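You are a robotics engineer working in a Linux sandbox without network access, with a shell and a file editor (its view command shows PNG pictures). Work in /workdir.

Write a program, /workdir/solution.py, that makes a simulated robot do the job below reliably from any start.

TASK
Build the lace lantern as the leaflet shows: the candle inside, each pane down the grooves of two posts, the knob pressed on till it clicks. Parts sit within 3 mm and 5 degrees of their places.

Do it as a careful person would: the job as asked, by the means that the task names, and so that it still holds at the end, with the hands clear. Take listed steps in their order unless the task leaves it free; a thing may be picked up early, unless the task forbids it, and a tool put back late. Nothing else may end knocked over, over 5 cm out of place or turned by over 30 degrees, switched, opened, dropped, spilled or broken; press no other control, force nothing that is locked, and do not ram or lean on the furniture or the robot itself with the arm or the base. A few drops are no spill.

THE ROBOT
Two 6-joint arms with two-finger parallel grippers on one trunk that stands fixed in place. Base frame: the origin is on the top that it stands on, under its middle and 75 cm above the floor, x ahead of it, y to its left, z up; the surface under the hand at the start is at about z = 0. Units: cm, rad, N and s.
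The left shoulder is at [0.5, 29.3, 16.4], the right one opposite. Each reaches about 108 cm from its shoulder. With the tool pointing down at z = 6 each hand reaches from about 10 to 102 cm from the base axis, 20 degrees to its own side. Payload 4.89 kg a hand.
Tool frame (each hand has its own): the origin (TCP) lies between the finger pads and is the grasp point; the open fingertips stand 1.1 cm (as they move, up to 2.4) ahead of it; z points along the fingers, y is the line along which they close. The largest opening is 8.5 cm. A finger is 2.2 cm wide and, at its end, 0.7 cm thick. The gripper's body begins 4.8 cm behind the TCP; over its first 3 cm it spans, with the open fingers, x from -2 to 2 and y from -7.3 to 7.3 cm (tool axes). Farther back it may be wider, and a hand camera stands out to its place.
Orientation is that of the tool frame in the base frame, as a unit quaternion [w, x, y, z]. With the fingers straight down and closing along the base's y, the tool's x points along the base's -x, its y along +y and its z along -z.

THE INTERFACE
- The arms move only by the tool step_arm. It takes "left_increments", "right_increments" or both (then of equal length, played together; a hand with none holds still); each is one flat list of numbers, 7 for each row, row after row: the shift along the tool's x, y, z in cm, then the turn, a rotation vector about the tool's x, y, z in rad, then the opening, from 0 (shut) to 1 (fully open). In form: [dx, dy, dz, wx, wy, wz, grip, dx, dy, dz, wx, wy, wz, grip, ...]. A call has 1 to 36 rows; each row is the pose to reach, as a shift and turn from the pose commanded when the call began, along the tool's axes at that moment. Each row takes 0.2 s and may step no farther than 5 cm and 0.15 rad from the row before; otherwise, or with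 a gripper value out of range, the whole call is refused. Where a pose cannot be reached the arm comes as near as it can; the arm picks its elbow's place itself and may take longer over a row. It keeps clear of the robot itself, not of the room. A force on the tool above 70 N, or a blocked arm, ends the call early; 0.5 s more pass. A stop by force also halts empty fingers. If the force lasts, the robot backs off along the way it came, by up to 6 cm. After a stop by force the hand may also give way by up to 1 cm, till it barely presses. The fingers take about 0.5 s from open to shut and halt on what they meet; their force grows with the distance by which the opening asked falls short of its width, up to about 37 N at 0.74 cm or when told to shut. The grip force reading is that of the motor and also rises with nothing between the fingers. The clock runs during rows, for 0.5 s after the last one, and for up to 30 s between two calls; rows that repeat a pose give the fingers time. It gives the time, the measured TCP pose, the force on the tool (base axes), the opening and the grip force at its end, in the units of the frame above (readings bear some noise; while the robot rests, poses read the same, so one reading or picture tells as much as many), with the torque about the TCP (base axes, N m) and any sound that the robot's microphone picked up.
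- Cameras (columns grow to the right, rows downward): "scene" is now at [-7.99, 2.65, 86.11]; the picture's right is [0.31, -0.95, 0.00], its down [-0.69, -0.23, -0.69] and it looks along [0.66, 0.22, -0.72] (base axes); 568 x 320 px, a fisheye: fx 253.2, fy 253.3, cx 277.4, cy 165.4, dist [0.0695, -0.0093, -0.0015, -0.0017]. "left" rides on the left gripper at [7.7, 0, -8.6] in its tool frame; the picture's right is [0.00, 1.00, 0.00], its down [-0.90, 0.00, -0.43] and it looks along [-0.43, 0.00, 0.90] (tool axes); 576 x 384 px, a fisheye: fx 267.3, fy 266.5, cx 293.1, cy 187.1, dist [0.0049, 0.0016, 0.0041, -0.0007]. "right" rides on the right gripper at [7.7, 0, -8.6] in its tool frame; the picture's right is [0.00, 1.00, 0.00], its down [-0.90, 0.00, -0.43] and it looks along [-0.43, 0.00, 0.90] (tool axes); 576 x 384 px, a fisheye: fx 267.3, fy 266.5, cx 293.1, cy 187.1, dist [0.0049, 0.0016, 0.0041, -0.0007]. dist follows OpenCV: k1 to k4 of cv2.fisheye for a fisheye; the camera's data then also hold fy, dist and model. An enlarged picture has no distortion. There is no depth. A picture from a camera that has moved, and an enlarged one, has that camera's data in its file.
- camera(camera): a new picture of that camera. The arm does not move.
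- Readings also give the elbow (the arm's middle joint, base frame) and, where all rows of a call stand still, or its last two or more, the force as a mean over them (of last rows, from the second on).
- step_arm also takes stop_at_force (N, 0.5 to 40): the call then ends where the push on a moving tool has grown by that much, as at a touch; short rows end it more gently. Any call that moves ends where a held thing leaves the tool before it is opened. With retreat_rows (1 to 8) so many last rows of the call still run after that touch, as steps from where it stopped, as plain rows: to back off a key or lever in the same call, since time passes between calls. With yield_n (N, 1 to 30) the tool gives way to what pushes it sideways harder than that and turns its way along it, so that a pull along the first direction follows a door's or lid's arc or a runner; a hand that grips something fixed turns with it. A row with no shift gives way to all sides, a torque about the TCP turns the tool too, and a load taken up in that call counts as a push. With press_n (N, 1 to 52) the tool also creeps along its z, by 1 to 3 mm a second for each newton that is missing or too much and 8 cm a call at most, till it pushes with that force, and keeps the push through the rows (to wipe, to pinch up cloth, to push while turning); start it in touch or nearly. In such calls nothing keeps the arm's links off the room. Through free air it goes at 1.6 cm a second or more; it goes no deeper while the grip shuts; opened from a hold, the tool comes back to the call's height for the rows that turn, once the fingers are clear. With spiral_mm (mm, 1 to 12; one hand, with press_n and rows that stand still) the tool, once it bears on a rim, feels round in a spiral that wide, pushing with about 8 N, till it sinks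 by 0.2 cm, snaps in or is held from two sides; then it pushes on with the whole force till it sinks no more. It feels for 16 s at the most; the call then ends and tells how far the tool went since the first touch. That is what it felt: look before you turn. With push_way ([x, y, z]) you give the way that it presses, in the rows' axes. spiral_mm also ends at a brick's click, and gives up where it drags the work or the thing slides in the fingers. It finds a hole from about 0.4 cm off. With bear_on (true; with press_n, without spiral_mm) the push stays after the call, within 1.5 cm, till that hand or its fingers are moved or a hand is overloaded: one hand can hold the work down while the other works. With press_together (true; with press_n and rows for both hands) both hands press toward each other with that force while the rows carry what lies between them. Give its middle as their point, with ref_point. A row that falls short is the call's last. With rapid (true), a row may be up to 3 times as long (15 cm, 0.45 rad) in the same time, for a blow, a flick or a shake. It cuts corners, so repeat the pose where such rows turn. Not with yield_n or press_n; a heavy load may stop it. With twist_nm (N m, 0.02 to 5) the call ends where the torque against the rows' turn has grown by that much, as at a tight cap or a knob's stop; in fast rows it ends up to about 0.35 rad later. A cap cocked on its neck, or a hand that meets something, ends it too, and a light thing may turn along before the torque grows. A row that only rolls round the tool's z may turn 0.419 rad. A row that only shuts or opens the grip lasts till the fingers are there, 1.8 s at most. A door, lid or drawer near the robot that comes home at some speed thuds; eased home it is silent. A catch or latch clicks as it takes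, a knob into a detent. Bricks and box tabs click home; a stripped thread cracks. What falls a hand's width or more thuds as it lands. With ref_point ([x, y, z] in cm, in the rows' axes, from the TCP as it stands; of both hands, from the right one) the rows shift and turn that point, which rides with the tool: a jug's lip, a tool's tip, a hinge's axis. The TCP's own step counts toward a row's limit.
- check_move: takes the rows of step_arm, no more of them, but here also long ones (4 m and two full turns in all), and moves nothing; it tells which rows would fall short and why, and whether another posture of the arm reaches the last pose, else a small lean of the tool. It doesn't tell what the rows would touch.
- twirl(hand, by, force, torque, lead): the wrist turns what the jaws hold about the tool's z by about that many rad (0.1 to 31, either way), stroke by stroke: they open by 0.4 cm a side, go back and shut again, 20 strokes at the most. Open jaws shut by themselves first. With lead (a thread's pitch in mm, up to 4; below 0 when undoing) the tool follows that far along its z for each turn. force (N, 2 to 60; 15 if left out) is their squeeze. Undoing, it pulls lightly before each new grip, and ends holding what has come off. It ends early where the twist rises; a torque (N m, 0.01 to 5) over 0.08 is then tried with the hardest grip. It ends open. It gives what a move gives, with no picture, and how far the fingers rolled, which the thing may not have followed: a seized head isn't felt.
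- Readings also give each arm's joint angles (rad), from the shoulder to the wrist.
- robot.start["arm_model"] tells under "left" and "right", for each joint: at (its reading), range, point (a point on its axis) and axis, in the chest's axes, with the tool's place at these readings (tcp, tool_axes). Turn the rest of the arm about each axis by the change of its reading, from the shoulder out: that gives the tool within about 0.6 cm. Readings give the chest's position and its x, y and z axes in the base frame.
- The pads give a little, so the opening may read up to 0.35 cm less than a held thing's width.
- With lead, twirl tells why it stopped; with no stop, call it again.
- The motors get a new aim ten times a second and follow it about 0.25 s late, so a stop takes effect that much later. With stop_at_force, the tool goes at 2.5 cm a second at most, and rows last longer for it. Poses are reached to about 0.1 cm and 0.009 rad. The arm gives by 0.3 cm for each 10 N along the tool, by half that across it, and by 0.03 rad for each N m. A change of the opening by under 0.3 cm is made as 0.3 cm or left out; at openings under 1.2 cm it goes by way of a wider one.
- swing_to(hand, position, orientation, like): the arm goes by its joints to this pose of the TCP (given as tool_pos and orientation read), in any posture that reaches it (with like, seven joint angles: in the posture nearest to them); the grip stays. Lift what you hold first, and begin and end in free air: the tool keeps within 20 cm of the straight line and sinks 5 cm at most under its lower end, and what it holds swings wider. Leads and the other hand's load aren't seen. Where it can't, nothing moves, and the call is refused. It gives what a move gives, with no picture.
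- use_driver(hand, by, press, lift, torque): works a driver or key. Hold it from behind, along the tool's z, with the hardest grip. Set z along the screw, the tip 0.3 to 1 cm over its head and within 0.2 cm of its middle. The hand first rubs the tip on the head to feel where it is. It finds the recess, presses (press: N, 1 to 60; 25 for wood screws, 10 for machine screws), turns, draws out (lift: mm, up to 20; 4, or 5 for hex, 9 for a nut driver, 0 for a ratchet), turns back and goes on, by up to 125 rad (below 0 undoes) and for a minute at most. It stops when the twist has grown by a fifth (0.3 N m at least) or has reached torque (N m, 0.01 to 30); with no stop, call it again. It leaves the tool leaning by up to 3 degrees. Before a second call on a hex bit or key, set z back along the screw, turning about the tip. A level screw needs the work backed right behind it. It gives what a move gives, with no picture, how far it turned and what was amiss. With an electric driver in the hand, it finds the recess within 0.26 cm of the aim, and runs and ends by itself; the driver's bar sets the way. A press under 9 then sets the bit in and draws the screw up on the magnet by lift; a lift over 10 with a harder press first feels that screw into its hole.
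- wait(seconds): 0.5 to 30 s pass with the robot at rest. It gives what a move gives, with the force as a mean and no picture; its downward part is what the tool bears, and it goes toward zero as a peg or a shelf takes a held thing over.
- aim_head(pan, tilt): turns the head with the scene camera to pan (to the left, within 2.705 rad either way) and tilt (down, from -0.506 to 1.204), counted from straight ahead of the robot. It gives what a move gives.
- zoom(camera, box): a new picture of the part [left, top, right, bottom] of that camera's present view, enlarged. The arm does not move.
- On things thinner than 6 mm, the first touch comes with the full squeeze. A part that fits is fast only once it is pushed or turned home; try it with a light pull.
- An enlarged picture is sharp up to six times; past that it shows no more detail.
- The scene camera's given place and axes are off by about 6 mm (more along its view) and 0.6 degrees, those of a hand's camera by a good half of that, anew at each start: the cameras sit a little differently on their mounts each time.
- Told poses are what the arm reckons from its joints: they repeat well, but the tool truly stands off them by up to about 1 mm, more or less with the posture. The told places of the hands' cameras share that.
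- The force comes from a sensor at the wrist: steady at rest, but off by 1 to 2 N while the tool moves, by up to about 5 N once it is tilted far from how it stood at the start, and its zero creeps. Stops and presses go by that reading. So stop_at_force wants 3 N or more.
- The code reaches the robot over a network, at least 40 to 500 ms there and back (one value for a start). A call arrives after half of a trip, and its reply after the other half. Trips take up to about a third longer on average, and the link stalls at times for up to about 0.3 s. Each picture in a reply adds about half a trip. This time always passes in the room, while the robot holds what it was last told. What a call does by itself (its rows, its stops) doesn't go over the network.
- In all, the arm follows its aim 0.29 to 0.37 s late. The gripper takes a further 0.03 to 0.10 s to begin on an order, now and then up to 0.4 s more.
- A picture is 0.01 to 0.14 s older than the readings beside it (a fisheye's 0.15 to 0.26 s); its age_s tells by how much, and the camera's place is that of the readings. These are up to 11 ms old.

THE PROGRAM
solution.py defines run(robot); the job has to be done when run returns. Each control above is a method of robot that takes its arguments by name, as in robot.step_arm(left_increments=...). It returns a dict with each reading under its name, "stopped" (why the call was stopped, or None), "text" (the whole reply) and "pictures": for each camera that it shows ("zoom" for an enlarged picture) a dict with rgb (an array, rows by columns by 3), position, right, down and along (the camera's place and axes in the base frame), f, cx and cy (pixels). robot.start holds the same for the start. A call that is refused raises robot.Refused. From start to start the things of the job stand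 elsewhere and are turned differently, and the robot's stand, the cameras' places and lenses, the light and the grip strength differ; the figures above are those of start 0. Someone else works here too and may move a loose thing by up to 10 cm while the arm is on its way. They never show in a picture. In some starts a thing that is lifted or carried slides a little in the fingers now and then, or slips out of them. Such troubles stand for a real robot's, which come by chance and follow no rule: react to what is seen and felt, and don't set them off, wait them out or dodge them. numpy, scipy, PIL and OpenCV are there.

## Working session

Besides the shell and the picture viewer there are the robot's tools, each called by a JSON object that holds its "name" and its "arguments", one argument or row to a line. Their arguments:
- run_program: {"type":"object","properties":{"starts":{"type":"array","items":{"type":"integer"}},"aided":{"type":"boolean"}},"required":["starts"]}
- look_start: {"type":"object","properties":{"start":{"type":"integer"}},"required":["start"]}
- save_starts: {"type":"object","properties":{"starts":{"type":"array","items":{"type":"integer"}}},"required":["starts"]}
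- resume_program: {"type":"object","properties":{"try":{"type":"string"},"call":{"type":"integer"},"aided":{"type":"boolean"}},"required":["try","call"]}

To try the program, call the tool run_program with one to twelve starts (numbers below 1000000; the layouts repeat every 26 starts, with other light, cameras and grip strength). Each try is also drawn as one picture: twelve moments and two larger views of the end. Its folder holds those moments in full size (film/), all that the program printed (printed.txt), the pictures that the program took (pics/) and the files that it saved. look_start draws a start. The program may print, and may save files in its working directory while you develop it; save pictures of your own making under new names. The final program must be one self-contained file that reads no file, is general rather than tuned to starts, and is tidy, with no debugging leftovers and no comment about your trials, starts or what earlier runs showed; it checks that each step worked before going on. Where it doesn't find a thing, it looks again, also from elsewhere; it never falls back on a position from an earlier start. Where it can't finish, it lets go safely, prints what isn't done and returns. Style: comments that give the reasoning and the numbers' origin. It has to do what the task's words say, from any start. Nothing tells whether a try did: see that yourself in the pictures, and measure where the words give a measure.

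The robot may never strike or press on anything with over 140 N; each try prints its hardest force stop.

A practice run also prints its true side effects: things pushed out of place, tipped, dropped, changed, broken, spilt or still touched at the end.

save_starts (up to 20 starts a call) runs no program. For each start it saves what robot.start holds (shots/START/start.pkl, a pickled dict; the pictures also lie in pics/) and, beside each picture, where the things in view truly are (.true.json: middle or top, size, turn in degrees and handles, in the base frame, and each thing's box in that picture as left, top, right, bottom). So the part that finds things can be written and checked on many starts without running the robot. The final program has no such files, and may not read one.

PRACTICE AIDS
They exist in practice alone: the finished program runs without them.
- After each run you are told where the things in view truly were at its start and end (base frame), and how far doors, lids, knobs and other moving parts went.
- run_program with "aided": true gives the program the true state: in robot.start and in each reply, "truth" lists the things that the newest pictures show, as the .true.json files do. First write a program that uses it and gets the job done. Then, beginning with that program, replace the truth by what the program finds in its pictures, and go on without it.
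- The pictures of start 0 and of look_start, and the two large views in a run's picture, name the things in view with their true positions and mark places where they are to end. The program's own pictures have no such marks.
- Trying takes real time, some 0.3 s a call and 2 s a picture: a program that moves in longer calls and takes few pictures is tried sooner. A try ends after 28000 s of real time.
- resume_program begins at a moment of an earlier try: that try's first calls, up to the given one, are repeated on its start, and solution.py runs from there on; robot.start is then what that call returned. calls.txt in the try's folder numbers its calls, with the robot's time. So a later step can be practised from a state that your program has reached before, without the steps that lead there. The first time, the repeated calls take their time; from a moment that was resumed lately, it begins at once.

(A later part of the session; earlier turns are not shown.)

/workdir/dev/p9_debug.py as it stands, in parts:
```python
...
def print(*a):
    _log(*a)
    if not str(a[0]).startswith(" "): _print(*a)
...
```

```bash
cd /workdir/dev; cat p8_job.py; cat t_f1.py t_f2.py lib.py truth.py L.sh ed.py
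```

```text
# --------------------------------------------------------------------------
# The job
# --------------------------------------------------------------------------

class Step:
    """One picture of the leaflet: how its parts are taken and where they go.

    pinch: the point between the pads, in the part's frame; bite: how far the fingertips reach past it;
    width: the part's width there; gap: the fingers' room on each side when open;
    rise: the lift that frees it from its store; hover: the height over its seat at which it is lined up;
    seats: for each slot, the poses in the base's frame that count as the same."""

    def __init__(self, kind, pinches, bite, width, gap, rise, hover, seats):
        self.kind, self.width, self.rise, self.hover, self.seats = kind, width, rise, hover, seats
        self.opening = min(width + 2 * gap, FULL_OPENING)
        self.reach = fingertip(width) - bite
        self.grasps = [(lean, pinch @ fingers_down((0, 0, 0), 0, lean) @ pose((0, 0, -self.reach)))
                       for pinch in pinches for lean in (0, -0.25, 0.25, -0.5, 0.5, -0.8, 0.8)]
        # Drawn back by this much, the fingertips are 1.5 cm over the part's top.
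        self.back = kind.height - pinches[0][2, 3] + bite + 1.5


def turns(count, T=np.eye(4)):
    return [level(0, 0, 0, 2 * np.pi * index / count) @ T for index in range(count)]


CUP_SEAT = 1.65
CANDLE_SEAT = 2.4
STEPS = [
    Step(CUP, turns(12, pose((0, 0, 1.35))), 0.55, 4.8, 1.2, 3.0, 1.5, [turns(12, pose((0, 0, CUP_SEAT)))]),
    Step(CANDLE, turns(12, pose((0, 0, 3.4))), 1.2, 3.8, 1.2, 3.0, 2.3, [turns(12, pose((0, 0, CANDLE_SEAT)))]),
    Step(POST, turns(4, pose((0, 0, 11.8))), 1.8, 1.8, 0.9, 4.0, 2.5,
         [[T] for T in turns(4, pose((-PITCH, -PITCH, 0.7)))]),
    Step(PANE, turns(2, pose((0, 0, 10.3))), 1.8, 0.3, 0.95, 5.0, 13.7,
         [[T, T @ level(0, 0, 0, np.pi)] for T in turns(4, pose((0, -PITCH, BASE_TOP)))]),
    Step(FRAME, [T @ flip for T in turns(4, pose((0, PITCH, 0.72))) for flip in turns(2)], 0.5, 2.6, 1.1, 3.0, 2.2,
         [turns(4, pose((0, 0, POST_TOP)))]),
    Step(ROOF, turns(8, pose((0, 0, 5.2))), 0.8, 2.6, 1.2, 3.0, 2.0, [turns(4, pose((0, 0, 14.5)))]),
    Step(KNOB, turns(12, pose((0, 0, 2.0))), 1.2, 2.75, 1.2, 3.0, 2.0, [turns(12, pose((0, 0, 20.5)))]),
]
FAR = 7.0       # the first look at a part is from this much farther back, to take in its surroundings
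ABOVE = 2.5     # and the first look at the lantern from this much above the hover


class Plan:
    def __init__(self, step, arm, piece, grasp, slot, seat, path):
        self.step, self.arm, self.piece, self.grasp = step, arm, piece, grasp
        self.slot, self.seat, self.path = slot, seat, path


class Job:
    def __init__(self, robot):
        self.room = Room(robot)
        self.builders, self.last_arm = self.room.arms, None

    # ---- planning

    def loose(self, step):
        return [piece for piece in self.room.all(step.kind) if piece.slot is None]

    def free_seats(self, step):
        taken, base = {piece.slot for piece in self.room.all(step.kind)}, self.room.all(BASE)[0]
        return [(slot, base.T @ T) for slot, poses in enumerate(step.seats) if slot not in taken for T in poses]

    def plans(self, step, arms, seats, hover, extra=()):
        """Ways to take one of the step's parts to one of the seats, the easiest first."""
        options = []
        for arm in arms:
            for piece in self.loose(step):
                blocks = self.room.obstacles(arm, [piece], partner=False)
                at_seat = Clearance(arm.linkage, blocks, [step.width, step.opening], 0.08)
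                at_store = Clearance(arm.linkage, blocks + list(extra), [step.width, step.opening], 0.08)
                rated = {}
                for lean, grasp in step.grasps:
                    T = piece.T @ grasp
                    cost, pick = at_store.rating([T @ pose((0, 0, -step.back - FAR)), T @ pose((0, 0, -step.back)),
                                                  T, shifted(T, step.rise * UP)])
                    for slot, seat in seats if pick is not None else []:
                        T = seat @ grasp
                        key = tuple(np.rint(100 * T).ravel())
                        if key not in rated:
                            rated[key] = at_seat.rating([shifted(T, z * UP) for z in (hover + ABOVE, hover / 2, 0)])
                        put_cost, put = rated[key]
                        if put is not None:
                            # Leaning hands hold less surely; turning the wrist and changing arms take time.
                            effort = abs(put[0, 5] - pick[0, 5]) + np.abs(pick[0] - arm.q) @ (1, 1, 1, 0, 0, 1)
                            total = cost + put_cost + 16 * abs(lean) + 0.3 * effort + 4 * (arm is not self.last_arm)
                            options.append((total, arm, piece, grasp, slot, seat, blocks, pick, put))
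        options.sort(key=lambda option: option[0])
        for _, arm, piece, grasp, slot, seat, blocks, pick, put in options[:40]:
            load = carry(inverse(grasp), piece.kind.points)
            legs = Clearance(arm.linkage, blocks, [step.width], TRAVEL_MARGIN, load).route(pick[-1], put[0], 15)
            if legs:
                yield Plan(step, arm, piece, grasp, slot, seat, np.vstack([pick, *legs, put]))

    def plan(self, step, arms):
        return next(self.plans(step, arms, self.free_seats(step), step.hover), None)

    def rehearse(self):
        """Plans the whole build. Returns the plans, and the steps for which there is none."""
        before = [(piece, piece.T, piece.slot) for piece in self.room.pieces]
        plans, awkward, last_arm = [], [], self.last_arm
        for step in STEPS:
            for _ in self.loose(step):
                plan = self.plan(step, self.builders)
                (plans if plan else awkward).append(plan or step)
                piece = plan.piece if plan else self.loose(step)[0]
                piece.slot, piece.T = (plan.slot, plan.seat) if plan else self.free_seats(step)[0]
                self.last_arm = plan.arm if plan else self.last_arm
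        for piece, T, slot in before:
            piece.T, piece.slot = T, slot
        self.last_arm = last_arm
        return plans, awkward

    def finished_lantern(self):
        T = self.room.all(BASE)[0].T
        return [block((-6.5, -6.5, 0), (6.5, 6.5, 16.5), T), block((-3, -3, 0), (3, 3, 24), T)]

    def relay_plan(self, step):
        """A plan that sets a part down on bare table where a building arm can take it upright."""
        room, piece = self.room, self.loose(step)[0]
        home, radius = piece.T, np.linalg.norm(piece.kind.points[:, :2], axis=1).max()
        bare = cv2.blur((room.wood > 0).astype(np.float32), (int(2 * (radius + 1) / CELL),) * 2) > 0.93
        spots = TABLE[::5, ::5][(bare & room.area())[::5, ::5]]
        fixtures = [b for other in room.others([piece]) for b in other.blocks()] + MAST[:2]
        gaps = Boxes(fixtures + [arm.linkage.foot for arm in room.arms]).distances(spots + 2 * UP).min(1) - radius
        costs = 3 * np.maximum(6 - gaps, 0) + 0.2 * np.linalg.norm(spots - (home + room.all(BASE)[0].T)[:3, 3] / 2, axis=1)
        for spot in spots[np.argsort(costs)][np.sort(costs) < costs.min() + 14][:40]:
            piece.T = level(*spot, yaw_of(home))
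            onward = next(self.plans(step, self.builders, self.free_seats(step), step.hover, self.finished_lantern()), None)
            piece.T = home
            if onward and tilt_of(onward.grasp) > np.pi - 0.1:
                seats = [(None, level(*spot, yaw_of(home)) @ T) for T in turns(12)]
                plan = next(self.plans(step, room.arms, seats, 1.5), None)
                if plan:
                    return plan
        return None

    # ---- looking closely

    def inspect(self, arm, pieces, reach):
        """Measures pieces at rest with a hand's camera. If they have gone, finds them anew."""
        room = self.room
        view = arm.camera.enlarge(points_of(pieces), reach + 0.5)
        if pieces[0].kind is PANE:
            fit = locate_pane(pieces[0], view, room.others(pieces))
        else:
            fit = locate_standing(pieces, view, reach, room.others(pieces))
        if not room.convincing(pieces, view, fit):
            room.refind(room.group(pieces[0]), arm)
            raise Trouble(f"the {pieces[0].kind.name} isn't where it was")
        return view

    def face(self, post, view):
        """Turns a post's pose by the quarters that bring its grooves where the picture shows them."""
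        first, fits = post.T, []
        for T in turns(4):
            post.T = first @ T
            fits.append((locate([post], view, post.T, (0.1, 0.1, 0, 0, 0, 0), self.room.others([post]),
                                (0, 0, 0, 0, 0, 0.03)), post.T))
        post.T = max(fits, key=lambda fit: fit[0])[1]

    def sight(self, plan, reach):
        """Measures the lantern and the part in the hand in one picture, so that the camera's errors cancel."""
        room, arm, piece = self.room, plan.arm, plan.piece
        lantern = room.lantern()
        view = arm.camera.enlarge(points_of(lantern + [piece]), 1.0)
        # Between the pads a part can slide and swing, but it stays flat against them.
        pinch = arm.T @ pose((0, 0, plan.step.reach))
        held = follow_up([piece], view, pinch, (0.05, 0.05, 0.05, 0.004, 0.004, 0.01), (0.4, 0, 0.9, 0, 0.12, 0), lantern,
                         (0, 0.1, 0, 0.02, 0, 0.05))
        if held < 0.35:
            raise Trouble(f"the {piece.kind.name} doesn't show in the hand")
        arm.hold = inverse(arm.T) @ piece.T
        fit = follow_up(lantern, view, lantern[0].T, (0.08, 0.08, 0, 0, 0, 0.004), (reach, reach, 0, 0, 0, reach / 20),
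                        room.others(lantern))
        if fit < 0.35:
            raise Trouble("the lantern isn't where it was")

    # ---- handling

    def fetch(self, plan, replan):
        """Takes up a part. `replan` chooses the grasp again once the part has been seen from near by."""
        room, arm, step = self.room, plan.arm, plan.step
        room.make_way(arm.partner, plan.path)
        arm.opening = step.opening
        room.travel(arm, plan.piece.T @ plan.grasp @ pose((0, 0, -step.back - FAR)))
        group = room.group(plan.piece)
        view = self.inspect(arm, group, 2.0)
        room.lay_flat(group)
        for post in (piece for piece in group if piece.kind is POST):
            self.face(post, view)
        plan = replan(arm)
        if plan is None:
            raise Trouble(f"the {step.kind.name} needs another plan")
        piece = plan.piece
        room.make_way(arm.partner, plan.path)
        room.travel(arm, piece.T @ plan.grasp @ pose((0, 0, -step.back)))
        self.inspect(arm, [piece], 0.6)

        T = piece.T @ plan.grasp
        arm.go(T @ pose((0, 0, -step.back + 1)))
        if arm.feel(T, 8, 0.5):
            arm.go(T @ pose((0, 0, -step.back)))
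            raise Trouble(f"the fingers met something on their way to the {step.kind.name}")
        arm.grip(0.0)
        # The pads give by up to 0.35 cm.
        if not step.width - min(0.45, 0.7 * step.width) < arm.width < step.width + 0.3:
            arm.grip(step.opening)
            arm.go(T @ pose((0, 0, -step.back)))
            raise Trouble(f"the fingers missed the {step.kind.name}")
        arm.load, arm.hold, arm.held_width = piece, inverse(plan.grasp), arm.width
        piece.holder = None
        arm.go(shifted(arm.aim, step.rise * piece.T[:3, 2]), 0.8)
        return plan

    def release(self, plan):
        arm = plan.arm
        arm.load = None
        arm.grip(plan.step.opening)
        arm.go(arm.aim @ pose((0, 0, -plan.step.back - 1)), 1.2)

    def set_down(self, plan):
        arm = plan.arm
        self.room.travel(arm, shifted(plan.seat, (1.5 + ABOVE) * UP) @ inverse(arm.hold))
        arm.feel(shifted(plan.seat, -0.5 * UP) @ inverse(arm.hold), 4, 0.25)
        self.release(plan)
        Room.lay_flat([plan.piece])

    def build_in(self, plan):
        room, arm, step, piece = self.room, plan.arm, plan.step, plan.piece
        base = room.all(BASE)[0]
        seat = inverse(base.T) @ plan.seat

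        def over(height):
            return shifted(base.T @ seat, height * UP) @ inverse(arm.hold)

        room.travel(arm, over(step.hover + ABOVE))
        self.sight(plan, 1.0)
        for attempt in range(4):
            arm.go(over(step.hover), 0.8)
            self.sight(plan, 0.3)
            arm.go(over(step.hover - 0.3), 0.5)
            touched = arm.feel(over(max(step.hover - 2.5, 0) or -0.4), 6, 0.2)
            if not touched and step.hover > 2.5:
                touched = arm.feel(over(0.7), 8, 0.45) or arm.feel(over(-0.4), 6, 0.2)
            proud = piece.T[2, 3] - seat[2, 3]
            print(f"   touched {touched} proud {proud:.2f} off {(inverse(base.T @ seat) @ piece.T)[:2, 3].round(2)} force {arm.force}")
            if step.kind is KNOB:
                arm.feel(over(-1.2), 32, 0.08)
                print(f"   pressed {piece.T[2, 3] - seat[2, 3]:.2f}", arm.reply["text"])
                break
            if proud < 0.3:
                break
            arm.go(over(step.hover), 0.5)
        self.release(plan)
        piece.T, piece.slot = base.T @ seat, plan.slot
        view = arm.camera.enlarge(points_of(room.lantern()), 1.0)
        locate(room.lantern(), view, base.T, (0.3, 0.3, 0, 0, 0, 0.02), room.others(room.lantern()))
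        locate([piece], view, piece.T, (0.3, 0.3, 0, 0, 0, 0), room.others([piece]), (0, 0, 0.3, 0.03, 0.03, 0.05))
        piece.T = base.T @ seat

    # ---- the whole

    def ready(self, arm, piece):
        """Calibrates a camera before its first use."""
        if not arm.camera.calibrated:
            self.room.calibrate(arm, self.room.lantern() if arm in self.builders else [piece])
        self.last_arm = arm

    def relay(self, step):
        plan = self.relay_plan(step)
        if plan is None:
            raise Stuck(f"no arm can bring the {step.kind.name} to the lantern")
        self.ready(plan.arm, plan.piece)
        seats = [(None, plan.seat @ T) for T in turns(12)]
        self.set_down(self.fetch(plan, lambda arm: next(self.plans(step, [arm], seats, 1.5), None)))

    def place(self, step):
        plan = self.plan(step, self.builders)
        if plan is None:
            return self.relay(step)
        if not plan.arm.camera.calibrated:
            return self.ready(plan.arm, plan.piece)
        self.last_arm = plan.arm
        self.build_in(self.fetch(plan, lambda arm: self.plan(step, [arm])))

    def persist(self, action, step):
        for attempt in range(5):
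            try:
                return action(step)
            except Trouble as trouble:
                print(f"Trying again: {trouble}.")
                if any(arm.load for arm in self.room.arms):
                    raise Stuck(str(trouble))
        raise Stuck(f"five tries at the {step.kind.name} failed")

    def prepare(self):
        """An arm whose shoulder would sweep through the lantern doesn't build. It hands over what the
        other can't reach, and stands aside while it still can."""
        room = self.room
        middle = room.all(BASE)[0].T[:2, 3]
        self.builders = [arm for arm in room.arms if np.linalg.norm(middle - arm.linkage.root[:2]) > SHOULDER_SWEEP + 10.5]
        plans, awkward = self.rehearse()
        for step in awkward:
            self.persist(self.relay, step)
        plans = self.rehearse()[0] if awkward else plans
        for arm in room.arms:
            if arm not in self.builders:
                room.make_way(arm, np.vstack([plan.path for plan in plans]), self.finished_lantern())

    def run(self):
        self.room.survey()
        self.prepare()
        self.build()

    def build(self):
        for step in STEPS:
            while self.loose(step):
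                self.persist(self.place, step)


def run(robot):
    job = Job(robot)
    try:
        job.run()
        print("The lantern is built.")
    except (Stuck, Trouble) as reason:
        print(f"Not done: {reason}.")
from lib import *
import pickle
from scipy.optimize import least_squares
def pads(g):
    h,t1,t2,tip,L,tilt,xw=g
    s=Shape()
    for sd in (-1,1):
        P=lambda x,y,z:(x,sd*(h+y+tilt*(z-tip+L/2)),z)
        s.line(P(xw,t1,tip-0.5),P(xw,t1,tip-L),0.15)
        s.line(P(xw,t2,tip-0.5),P(xw,t2,tip-L),0.15)
        s.line(P(-xw,0,tip-0.5),P(-xw,0,tip-L),0.15)
        s.line(P(-0.7,0,tip),P(0.7,0,tip),0.1)
        s.line(P(xw,t1,tip-L),P(xw,t2,tip-L),0.07)
        s.line(P(-xw,0,tip-L),P(-xw,0.25,tip-L),0.07)
    return s
g0=np.array([4.26,0.19,0.75,1.1,3.75,0,1.1])
base0=pads(g0)
def pts(g):
    # same sampling as base0
    h,t1,t2,tip,L,tilt,xw=g; out=[]
    for sd in (-1,1):
        P=lambda x,y,z:np.array((x,sd*(h+y+tilt*(z-tip+L/2)),z))
        for a,b,n in ((P(xw,t1,tip-0.5),P(xw,t1,tip-L),20),(P(xw,t2,tip-0.5),P(xw,t2,tip-L),20),(P(-xw,0,tip-0.5),P(-xw,0,tip-L),20),(P(-0.7,0,tip),P(0.7,0,tip),14),(P(xw,t1,tip-L),P(xw,t2,tip-L),8),(P(-xw,0,tip-L),P(-xw,0.25,tip-L),4)):
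            sh=(np.arange(n)+1)/(n+1); out.append(np.c_[a+sh[:,None]*(b-a),np.tile(unit(b-a),(n,1))])
    return np.vstack(out)
def shp(g):
    s=Shape(); p=pts(g); s.add(p[:,:3],p[:,3:]); return s
cams=[]
for st in (9,10,13,16):
    o=pickle.load(open(f'/workdir/runs/020_start{st}/fing.pkl','rb'))
    for arm in ('left','right'):
        r=[x for x in o if x['arm']==arm]
        cams.append(dict(st=st,arm=arm,both=[x for x in r if x['tag']=='both'][0],lr=[x for x in r if x['tag'] in 'lr'],base=[x for x in r if x['tag']=='base'],w=[x for x in r if x['tag']=='w'],mount=([x['mount'] for x in r if x['tag']=='mount'] or [None])[0]))
def solve(recs,g,x=None):
    views=[View(r['pic']) for r in recs]
    def place(x):
        for v in views: v.remount(pose(x[:3],x[3:]))
        return [r['T'] for r in recs]
    if x is None:
        p=Piece(Kind('f',shp(g),'pale',0,[],[],[block((-1,-5,-2.6),(1,5,1.1))]),recs[0]['T'])
        f=locate([p],views[0],p.T,(0.7,0.7,0.7,0,0,0),(),(0,0,0,0.01,0.01,0.01))
        M=inverse(views[0].told)@recs[0]['T']@inverse(p.T)@views[0].told
        x=np.r_[M[:3,3],turn_of(M)]
    for spread in (4,2,1):
        place(x); ms=[Match(v,shp(g),r['T'],2*spread+2) for v,r in zip(views,recs)]
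        x,doubt=settle(ms,place,x,[0.5]*3+[0.01]*3,spread)
    return x,doubt,ms
if __name__=='__main__':
    g=g0.copy()
    for it in range(4):
        data=[]
        for c in cams:
            c['x'],d,ms=solve([c['both']],g,c.get('x'))
            c['x'],d,ms=solve(c['lr'],g,c['x'])
            P=pts(g)[:,:3]
            for m,r in zip(ms,c['lr']):
                gap,w=m.misfit(r['T'],3.0)
                idx=np.argmin(np.linalg.norm(m.points[:,None]-P,axis=2),1)
                data.append((cams.index(c) if 0 else [id(k) for k in cams].index(id(c)),m,r,idx,m.shift(r['T'])-gap,w))
        def res(z):
            gg=z[:7]; P=pts(gg)[:,:3]; out=[(gg[0]-4.26)*1000*np.ones(1)]
            for ci,m,r,idx,target,w in data:
                x=z[7+6*ci:13+6*ci]; m.view.remount(pose(x[:3],x[3:]))
                out.append((np.sum((m.view.project(carry(r['T'],P[idx]))-m.pixels)*m.normals,1)-target)*np.sqrt(w))
            out.append((z[7:].reshape(-1,6)/([0.3]*3+[0.006]*3)).ravel())
            return np.concatenate(out)
        s=least_squares(res,np.r_[g,np.concatenate([c['x'] for c in cams])],loss='soft_l1',x_scale='jac')
        g=s.x[:7]; print(g,'rms',np.sqrt(np.mean(s.fun**2)))
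        for i,c in enumerate(cams): c['x']=s.x[7+6*i:13+6*i]
    for c in cams:
        xb,db,_=solve([c['both']],g,c['x'])
        m=c['mount']
        print(c['st'],c['arm'],c['x'][:3],1000*c['x'][3:],'| both',xb[:3],1000*xb[3:],'| 4st',*((m[:3,3],1000*turn_of(m)) if m is not None else ()))
    print(d,db)
    pickle.dump((g,[c['x'] for c in cams]),open('fing_fit.pkl','wb'))
from t_f1 import *
g,xs=pickle.load(open('fing_fit.pkl','rb'))
for c,x in zip(cams,xs):
    if c['mount'] is None: continue
    t=[t for t in things(c['st']) if t['name']=='lantern base'][0]
    T0=level(*t['centre'][:2],0,np.radians(t['yaw']))
    print(c['st'],c['arm'],t['centre'],t['yaw'])
    for name,M in (('fing',pose(x[:3],x[3:])),('4st ',c['mount'])):
        row=[]
        for r in c['base'][-4:]:
            v=View(r['pic'],M); p=Piece(BASE,T0)
            f=locate([p],v,pose(T0[:3,3]),(0.5,0.5,0,0,0,0.02),(),(0,0,0.5,0,0,0))
            row.append(np.r_[p.T[:3,3]-T0[:3,3],np.degrees(wrap(yaw_of(p.T)-yaw_of(T0)))].round(2))
        print('  ',name,*row)
import os
for _p in ('p1_geom','p2_view','p3_parts','p4_reach','p5_find','p6_arm','p7_room','p8_job'):
    if os.path.exists(f'/workdir/dev/{_p}.py'): exec(compile(open(f'/workdir/dev/{_p}.py').read(),_p,'exec'))
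from truth import things,start
from util import *
import time
np.set_printoptions(precision=3,suppress=True,linewidth=170)
NAMES={'lantern base':BASE,'candle cup':CUP,'flameless candle':CANDLE,'corner post':POST,'lace pane':PANE,'top frame':FRAME,'lantern roof':ROOF,'roof knob':KNOB,'leaflet':LEAFLET,'pane rack':RACK,'post board':BOARD}
def true_pieces(T):
    P=[Piece(NAMES[t['name']],level(*t['centre'][:2],t['foot_top_z'][0],np.radians(t['yaw']))) for t in T if t['name'] in NAMES]
    for h,k in ((RACK,PANE),(BOARD,POST)):
        parts=[p for p in P if p.kind is k]
        if not any(p.kind is h for p in P): P.append(Piece(h,level(*np.mean([p.T[:2,3] for p in parts],0),0,yaw_of(parts[0].T))))
        for p in parts: p.holder=[q for q in P if q.kind is h][0]
    return P
import json,glob,pickle,numpy as np
def things(s):
    out=[]
    for f in sorted(glob.glob(f'/workdir/shots/{s}/pics/*.true.json')):
        for t in json.load(open(f))['things']:
            if not any(t['name']==o['name'] and np.allclose(t['centre'],o['centre'],atol=.3) for o in out): out.append(t)
    return out
def start(s): return pickle.load(open(f'/workdir/shots/{s}/start.pkl','rb'))
if __name__=='__main__':
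    import collections
    names=collections.Counter()
    for s in range(26):
        T=things(s); c=collections.Counter(t['name'] for t in T); names.update(c)
        miss=[n for n,k in (('lantern base',1),('candle cup',1),('flameless candle',1),('corner post',4),('lace pane',4),('top frame',1),('lantern roof',1),('roof knob',1),('leaflet',1),('pane rack',1)) if c[n]!=k]
        r=[t for t in T if t['name']=='pane rack']; off=[]
        if r:
            a=np.radians(r[0]['yaw']); R=np.array([[np.cos(a),np.sin(a)],[-np.sin(a),np.cos(a)]])
            off=sorted([tuple(np.round(R@(np.array(t['centre'][:2])-r[0]['centre'][:2]),1)[::-1].tolist()) for t in T if t['name']=='lace pane'])
        S=start(s)
        print(s,miss,off,S['left_joint angles'][0],S['right_joint angles'][0],S['left_joint angles'][4:6],S['right_joint angles'][4:6],S['arm_model']['left']['point'][0],S['chest position'])
    print(names)
#!/bin/bash
# L.sh run cols size n n n
d=$(ls -d /workdir/runs/$1*); c=$2; s=$3; shift 3
python3 /workdir/dev/mont.py m1 $c $s 0 $(for n in "$@"; do printf "$d/L%03d.jpg " $n; done)
def sub(f, a, b):
    f='/workdir/dev/'+f; s=open(f).read(); assert s.count(a)==1, (f,a,s.count(a)); open(f,'w').write(s.replace(a,b))
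def cut(f, a, b, new):
    """replace from marker a up to (not including) marker b"""
    f='/workdir/dev/'+f; s=open(f).read(); assert s.count(a)==1,(f,a,s.count(a)); i=s.index(a); j=s.index(b,i+1) if b else len(s); open(f,'w').write(s[:i]+new+s[j:])
```

```bash
cd /workdir; ls runs | tail -30; ls runs/019_start8 | head -20; cat dev/mont.py; cat dev/util.py; cat dev/t_plan.py; ls shots | wc -l
```

```text
014_start0
015_start0
015_start2
015_start3
015_start4
016_start3
017_start3
018_start10
018_start2
018_start3
018_start5
018_start7
018_start9
019_start10
019_start11
019_start12
019_start13
019_start14
019_start15
019_start16
019_start17
019_start18
019_start19
019_start6
019_start8
020_start10
020_start13
020_start16
020_start9
021_start9
L001.jpg
L002.jpg
L003.jpg
L004.jpg
L005.jpg
L006.jpg
L007.jpg
L008.jpg
L009.jpg
L010.jpg
L011.jpg
L012.jpg
L013.jpg
L014.jpg
L015.jpg
L016.jpg
L017.jpg
L018.jpg
L019.jpg
L020.jpg
import sys
from PIL import Image, ImageDraw
def mont(out,files,cols=3,size=576,rot=False):
    ims=[Image.open(f).convert('RGB') for f in files]
    h=max(int(im.size[1]*size/im.size[0]) for im in ims)
    M=Image.new('RGB',(size*cols,h*((len(files)+cols-1)//cols)))
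    for i,(f,im) in enumerate(zip(files,ims)):
        if rot: im=im.rotate(180)
        im=im.resize((size,int(im.size[1]*size/im.size[0])),Image.LANCZOS)
        ImageDraw.Draw(im).text((4,4),'/'.join(f.split('/')[-2:]),fill=(255,255,0))
        M.paste(im,(size*(i%cols),h*(i//cols)))
    M.save(out)
if __name__=='__main__':
    a=sys.argv[1:]
    mont('/workdir/pics/'+a[0]+'.png',a[4:],int(a[1]),int(a[2]),int(a[3]))
import json,cv2,numpy as np,glob,os,pickle
def loadpic(name):
    name=name[:-4] if name.endswith('.png') else name
    d=json.load(open(name+'.json')); d['rgb']=cv2.imread(name+'.png')[:,:,::-1].copy(); return d
def overlay(view,items,name=None,up=1):
    im=cv2.resize(view.rgb[:,:,::-1],None,fx=up,fy=up,interpolation=cv2.INTER_CUBIC).copy()
    for pts,col in items:
        for u in pts:
            if abs(u).max()<3000: cv2.circle(im,(int(round(((u[0]+.5)*up-.5)*8)),int(round(((u[1]+.5)*up-.5)*8))),9,col,-1,cv2.LINE_AA,3)
    if name: cv2.imwrite(name,im)
    return im
def grid(ims,name,cols=3,size=576):
    ims=[cv2.resize(i,(size,int(i.shape[0]*size/i.shape[1])),interpolation=cv2.INTER_AREA) for i in ims]
    h=max(i.shape[0] for i in ims); M=np.zeros((h*((len(ims)+cols-1)//cols),size*cols,3),np.uint8)
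    for k,i in enumerate(ims): M[h*(k//cols):h*(k//cols)+i.shape[0],size*(k%cols):size*(k%cols+1)]=i
    cv2.imwrite('/workdir/pics/'+name+'.png',M)
exec(open('/workdir/dev/lib.py').read())
import sys
class Fake:
    def __init__(s,n): s.start=start(n)
def setup(s):
    J=Job(Fake(s)); R=J.room; R.pieces=true_pieces(things(s)); R.missing=[]
    if not R.all(CANDLE): R.pieces.append(Piece(CANDLE,level(12,28,0)))
    v=R.head.wide; free=uncovered(v,R.pieces)
    R.wood+=sample((2*v.colour('wood')-1).astype(np.float32)*free,v.project(TABLE))*(TABLE[...,0]>0); R.corner=table_corner(R.wood)
    return J,R
if __name__=='__main__':
  for s in (list(map(int,sys.argv[1:])) or range(26)):
    t=time.time(); J,R=setup(s); b=R.all(BASE)[0]
    J.builders=[a for a in R.arms if np.linalg.norm((b.T[:3,3]-a.linkage.root)[:2])>32]
    plans,awk=J.rehearse()
    out=f'{s} {R.corner[:2,3].round()} {np.degrees(yaw_of(R.corner)):.0f} '+''.join(a.name[0] for a in J.builders)+' '+' '.join(p.step.kind.name[:2]+p.arm.name[0].upper()+(f'{np.pi-tilt_of(p.grasp):.2f}' if tilt_of(p.grasp)<3.1 else '') for p in plans)
    for st in awk:
        p=J.relay_plan(st) if st.kind not in (POST,PANE) else None
        out+=f' | {st.kind.name} {J.loose(st)[0].T[:2,3]} -> '+(f'{p.arm.name} {p.seat[:2,3]} lean {np.pi-tilt_of(p.grasp):.2f}' if p else 'NONE')
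        if p: p.piece.T=p.seat
    print(out,f'{time.time()-t:.0f}s',flush=True)
30
```

View /workdir/start0/pics/000_scene.png

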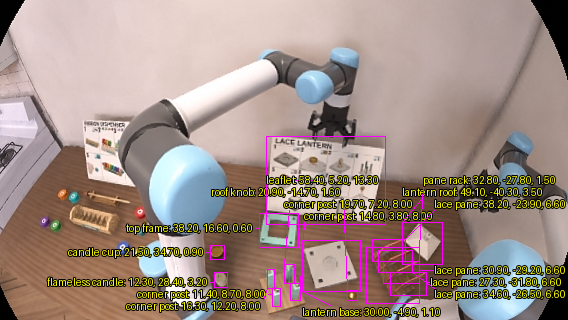

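```bash
cd /workdir/runs; grep -l "left the tool" */log.txt */printed.txt 2>/dev/null; for f in $(grep -l "left the tool" */log.txt); do echo == $f; grep -B7 "left the tool" $f | cut -c1-220; done; python3 -c "
import pickle;g,x=pickle.load(open('/workdir/dev/fing_fit.pkl','rb'));print(g)"; cat ../dev/slides.py
```

```text
018_start2/log.txt
018_start5/log.txt
018_start2/printed.txt
018_start5/printed.txt
== 018_start2/log.txt
 409.6 c243   loc#136 p68 panex1 fit 0.84 col 0.83 d [0.   0.   0.04] [-0.  2.  1.] -> [31.52 -16.43 2.24 yaw 11.4 tilt 0.1]
 409.6 c243 STATE frame
 409.6 c243 fetch frame right [39.42 5.98 2.57 yaw -167.0 tilt 0.0]
 414.8 c246   loc#137 p69 framex1 fit 0.82 col 0.94 d [ 1.08 -0.36  0.05] [0. 0. 5.] -> [39.39 10.94 0.05 yaw 13.3 tilt 0.0]
 417.5 c249   loc#138 p70 framex1 fit 0.81 col 0.92 d [-0.02  0.04  0.05] [0. 0. 0.] -> [39.36 10.98 0.05 yaw 13.3 tilt 0.0]
 424.5 c253   go left [ 0.03  0.03 -0.02] [-1.03  1.98 -2.3 ] w 2.59 f [ 0.1 -0.5 -0.8]
 424.5 c253 build_in frame right slot 0 width 2.59 [31.52 -16.43 16.77 yaw -168.7 tilt 0.0]
 429.1 c255   STOP stopped in row 17 (right hand): the held thing left the tool; the commanded pose is now the measured one
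 429.1 c255 Trying again: the right arm stopped short (stopped in row 17 (right hand): the held thing left the tool; the commanded pose is now the measured one).
 429.1 c255 Not done: the right arm stopped short (stopped in row 17 (right hand): the held thing left the tool; the commanded pose is now the measured one).
== 018_start5/log.txt
  42.2 c39   loc#18 p20 cupx1 fit 0.61 col 0.88 d [ 0.06 -0.02  0.05] [0. 0. 0.] -> [11.44 19.82 0.05 yaw 0.0 tilt 0.0]
  48.5 c43   go left [ 0.02  0.02 -0.01] [ 1.24 -0.33  4.23] w 4.72 f [-0.1  0.1 -0.6]
  48.5 c43 build_in cup right slot 0 width 4.72 [33.92 -14.80 4.55 yaw 100.7 tilt 0.0]
  55.0 c46   loc#19 p21 cupx1 fit 0.66 col 0.94 d [-0.02 -0.06 -0.01] [-0. -1. -0.] -> [33.79 -14.82 5.67 yaw -49.1 tilt 0.1]
  55.0 c46   loc#20 p21 cupx1 fit 0.66 col 0.94 d [-0.01 -0.    0.01] [-1. -3.  0.] -> [33.79 -14.84 5.66 yaw -49.1 tilt 0.1]
  55.0 c46   loc#21 p21 basex1 fit 0.70 col 0.80 d [ 0.01 -0.04  0.  ] [-0.  0.  0.] -> [33.94 -14.83 0.00 yaw 10.7 tilt 0.0]
  55.0 c46   loc#22 p21 basex1 fit 0.71 col 0.80 d [-0.04 -0.    0.  ] [-0. -0.  1.] -> [33.90 -14.84 0.00 yaw 10.8 tilt 0.0]
  57.2 c47   STOP stopped in row 5 (right hand): the held thing left the tool; the commanded pose is now the measured one
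  57.2 c47 Trying again: the right arm stopped short (stopped in row 5 (right hand): the held thing left the tool; the commanded pose is now the measured one).
  57.2 c47 Not done: the right arm stopped short (stopped in row 5 (right hand): the held thing left the tool; the commanded pose is now the measured one).
[4.26001380e+00 1.60281892e-01 6.69390129e-01 9.39754606e-01
 3.74570472e+00 1.66065620e-04 1.09653081e+00]
import sys,glob,re
n=0
for f in sorted(sum((glob.glob(f'/workdir/runs/{a}*/log.txt') for a in sys.argv[1:]),[])):
    L=open(f).read().split('\n')
    for i,l in enumerate(L):
        if ' build_in ' in l:
            n+=1
            m=[x for x in L[i+1:i+5] if 'loc#' in x][:2]
            if len(m)==2:
                fs=[float(re.search(r'fit ([\d.]+)',x)[1]) for x in m]
                d=[float(v) for v in re.search(r' d \[(.*?)\]',m[1])[1].split()]
                if max(fs)<0.5 or fs[1]>fs[0]+0.06: print(f.split('/')[-2],l.split()[3],fs,d)
print(n,'carries')
```

```bash
cd /workdir/runs; cat 01[89]*/log.txt | grep -A0 "touched" | awk '{print $4,$6}' | sort | uniq -c | sort -k2,2 -k3,3n | tr '\n' ';'; echo; grep -h -B1 "pressed" 01[89]*/log.txt | cut -c1-130 | head -24; grep -h -A3 "touched" 019_start1[0-2]/log.txt | grep "x1 fit" | grep -v base | awk '{print $5,$7,$10,$11,$12,$13,$14,$15,$16,$17,$18}' | sort | head -60
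```

```text
    193  ;      1 False -0.28;      1 False -0.17;      1 True -0.16;      1 True -0.15;      1 True -0.07;      1 True -0.06;      2 True -0.05;      2 True -0.04;      4 True -0.03;      6 True -0.02;      6 True -0.01;      2 True 0.00;      4 True 0.01;     10 True 0.02;      8 True 0.03;     13 True 0.04;     10 True 0.05;     12 True 0.06;     13 True 0.07;     11 True 0.08;     12 True 0.09;     11 True 0.10;      9 True 0.11;      2 True 0.12;      3 True 0.13;      1 True 0.15;      3 True 0.16;      2 True 0.17;      1 True 0.18;      2 True 0.19;      1 True 0.21;      2 True 0.24;      1 True 0.25;      1 True 0.30;      4 True 0.31;      3 True 0.34;      1 True 0.36;      1 True 0.43;      2 True 0.68;      1 True 0.69;      1 True 0.71;      1 True 0.77;      1 True 0.85;      2 True 0.87;      1 True 0.92;      1 True 1.14;      3 True 1.18;      1 True 1.21;      2 True 1.30;      1 True 1.32;      3 True 1.34;      1 True 1.36;      1 True 1.43;      1 True 1.44;      1 True 11.97;      1 True 11.99;
 590.1 c344   EXTRA {'heard': 'snap'}
 590.1 c344    pressed -0.06 clock: 590.1
--
 468.6 c326   EXTRA {'heard': 'snap'}
 468.6 c326    pressed -0.04 clock: 468.6
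--
 532.0 c355   EXTRA {'heard': 'snap'}
 532.0 c355    pressed -0.16 clock: 532.0
--
 489.7 c328   EXTRA {'heard': 'snap'}
 489.7 c328    pressed -0.17 clock: 489.7
--
 539.6 c339   EXTRA {'heard': 'snap'}
 539.6 c339    pressed -0.22 clock: 539.6
--
 583.2 c331   EXTRA {'heard': 'snap'}
 583.2 c331    pressed 0.10 clock: 583.2
--
 464.6 c322   EXTRA {'heard': 'snap'}
 464.6 c322    pressed -0.42 clock: 464.6
--
 470.9 c328   EXTRA {'heard': 'snap'}
 470.9 c328    pressed -0.33 clock: 470.9
candlex1 0.59 d [-0.01 -0.15 0.11] [-5. 2. 0.] -> [13.70
candlex1 0.64 d [-0.08 0.06 -0.33] [ 6. -25. -0.] ->
candlex1 0.65 d [ 0.01 -0. -0.25] [ -5. -15. 0.]
cupx1 0.74 d [0.06 0.06 0.04] [-6. 1. -0.] -> [13.79
cupx1 0.78 d [0.04 0.05 0.01] [-3. 3. -0.] -> [30.56
cupx1 0.79 d [ 0.05 -0.01 -0.04] [ 3. -2. 0.]
framex1 0.69 d [-0.02 0.01 0.03] [ 2. 2. -1.] ->
framex1 0.71 d [ 0.04 0. -0.05] [-2. 1. -1.] ->
framex1 0.80 d [-0. -0.01 0.01] [-13. -0. -2.] -> [26.95
panex1 0.39 d [-0. 0.01 0.04] [-1. -0. 1.] -> [32.12
panex1 0.48 d [ 0. -0. -0.03] [ 1. -1. -0.]
panex1 0.48 d [0.01 0.03 0.01] [-1. 1. 1.] -> [27.92
panex1 0.49 d [-0.01 0. -0. ] [-0. 2. -0.] ->
panex1 0.50 d [-0.05 -0.01 0.15] [ 0. -5. 12.] ->
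panex1 0.53 d [ 0. -0.02 0.07] [2. 1. 2.] ->
panex1 0.53 d [0. 0.01 0.02] [ 0. 1. -0.] ->
panex1 0.53 d [0.02 0.01 0.02] [ 1. 1. -2.] ->
panex1 0.54 d [-0.02 0.02 0.02] [-1. 1. 0.] -> [26.00
panex1 0.57 d [-0. 0.03 -0. ] [-0. 1. 3.] ->
panex1 0.57 d [0.01 0.01 0. ] [-0. 0. -0.] ->
panex1 0.58 d [ 0.01 -0. 0. ] [ 0. -0.
panex1 0.64 d [-0. 0. 0.07] [-1. -2. 1.] -> [21.90
panex1 0.68 d [0.01 0.01 0.19] [-1. -7. 0.] -> [9.82
panex1 0.75 d [0.08 0.01 0.16] [-0. 1. -0.] -> [17.23
panex1 0.78 d [0.07 0.01 0.1 ] [-1. 2. 1.] ->
panex1 0.81 d [ 0.07 -0.02 0.15] [ 2. -1. -7.]
panex1 0.85 d [-0. -0. -0.] [ 1. 1. -3.] ->
postx1 0.63 d [ 0. -0.03 0.07] [-2. -0. 1.] ->
postx1 0.65 d [ 0.01 -0.01 0.02] [1. 1. 1.] ->
postx1 0.66 d [ 0. -0.02 -0. ] [-0. -0. 1.]
postx1 0.70 d [-0.01 0.01 0.07] [1. 1. 6.] -> [21.06
postx1 0.74 d [-0.01 -0.03 0.06] [-4. -1. -2.] -> [31.08
postx1 0.74 d [-0.04 0.09 0.15] [ 1. 5. -8.] ->
postx1 0.74 d [-0.11 0. 0.16] [-2. 9. -0.] -> [33.07
postx1 0.75 d [ 0.01 -0.02 0.16] [-1. -2. -7.] ->
postx1 0.76 d [ 0.03 -0.01 0.18] [-1. 1. 1.] ->
postx1 0.77 d [0.01 0.07 0.14] [-2. -1. -5.] -> [6.45
postx1 0.78 d [-0.02 -0.02 0.08] [-0. 3. -1.] -> [26.34
postx1 0.78 d [-0.06 -0.01 0.14] [-2. 7. -3.] -> [24.37
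postx1 0.78 d [-0.06 0.02 0.18] [ 5. 10. 2.] ->
postx1 0.78 d [0.02 0.01 0.17] [1. 1. 1.] -> [36.57
roofx1 0.64 d [-0.01 0.05 0.13] [-9. 2. 2.] -> [13.73
roofx1 0.69 d [-0. 0.09 0.08] [ 1. 10. -0.] ->
roofx1 0.74 d [-0.01 -0.01 0.05] [-4. 2. 1.] -> [30.62
```

```bash
cd /workdir/runs; for f in 01[89]*/log.txt; do awk -v f=$f '/ build_in /{k=$4} /touched/{ if ($6>0.2 || k=="knob") printf "%s %s %s %s; ", substr(f,1,11),k,$2,$6}' $f; done; echo; cat ../dev/x_fing.py | head -40
```

```text
018_start3/ pane c261 0.21; 018_start3/ knob c343 0.25; 018_start7/ knob c325 0.18; 018_start9/ cup c52 0.43; 018_start9/ cup c57 0.36; 018_start9/ pane c271 1.43; 018_start9/ pane c277 1.44; 018_start9/ pane c283 1.34; 018_start9/ pane c289 1.32; 018_start9/ knob c354 0.30; 019_start10 knob c327 0.19; 019_start11 post c150 0.24; 019_start11 pane c215 0.92; 019_start11 pane c221 0.87; 019_start11 pane c227 0.87; 019_start11 pane c233 0.85; 019_start11 pane c256 0.34; 019_start11 pane c263 0.31; 019_start11 pane c270 0.34; 019_start11 pane c277 0.31; 019_start11 knob c338 0.34; 019_start12 post c110 1.21; 019_start12 post c115 1.34; 019_start12 pane c182 0.69; 019_start12 pane c189 0.71; 019_start12 pane c196 0.68; 019_start12 pane c203 0.68; 019_start12 knob c330 0.24; 019_start13 pane c212 1.18; 019_start13 pane c218 1.18; 019_start13 pane c224 1.14; 019_start13 pane c230 1.18; 019_start14 pane c174 0.77; 019_start16 knob c321 0.31; 019_start19 post c153 1.34; 019_start19 post c158 1.30; 019_start19 post c163 1.30; 019_start19 post c168 1.36; 019_start8/ pane c255 11.99; 019_start8/ pane c260 11.97; 019_start8/ knob c327 0.31; 

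def run(robot):
    job = Job(_Spy(robot)); room = job.room; out = []
    def grab(arm, tag, box):
        p = robot.zoom(camera=arm.name, box=box)["pictures"]["zoom"]
        out.append(dict(arm=arm.name, tag=tag, T=arm.T.copy(), width=arm.width, pic=p))
    for arm in room.arms:
        grab(arm, "both", [150, 195, 440, 340]); grab(arm, "l", [145, 205, 255, 315]); grab(arm, "r", [335, 205, 445, 315])
    room.survey()
    enlarge = Camera.enlarge
    def e(self, points, margin):
        v = enlarge(self, points, margin)
        out.append(dict(arm=self.name, tag="base", T=self.arm.T.copy() if self.arm else None, pic=dict(rgb=v.rgb, right=v.told[:3,0], down=v.told[:3,1], along=v.told[:3,2], position=v.told[:3,3], f=v.focal[0], fy=v.focal[1], cx=v.centre[0], cy=v.centre[1])))
        return v
    Camera.enlarge = e
    for arm in room.arms:
        try:
            room.calibrate(arm, room.lantern()); out.append(dict(arm=arm.name, tag="mount", mount=arm.camera.mount))
        except Trouble as t: print(t)
        for w in (8.52, 6.0, 3.6, 2.2):
            arm.grip(w); arm.play([arm.aim]); grab(arm, "w", [150, 195, 440, 340])
        arm.grip(8.52)
    _pk.dump(out, open("fing.pkl", "wb"))
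```

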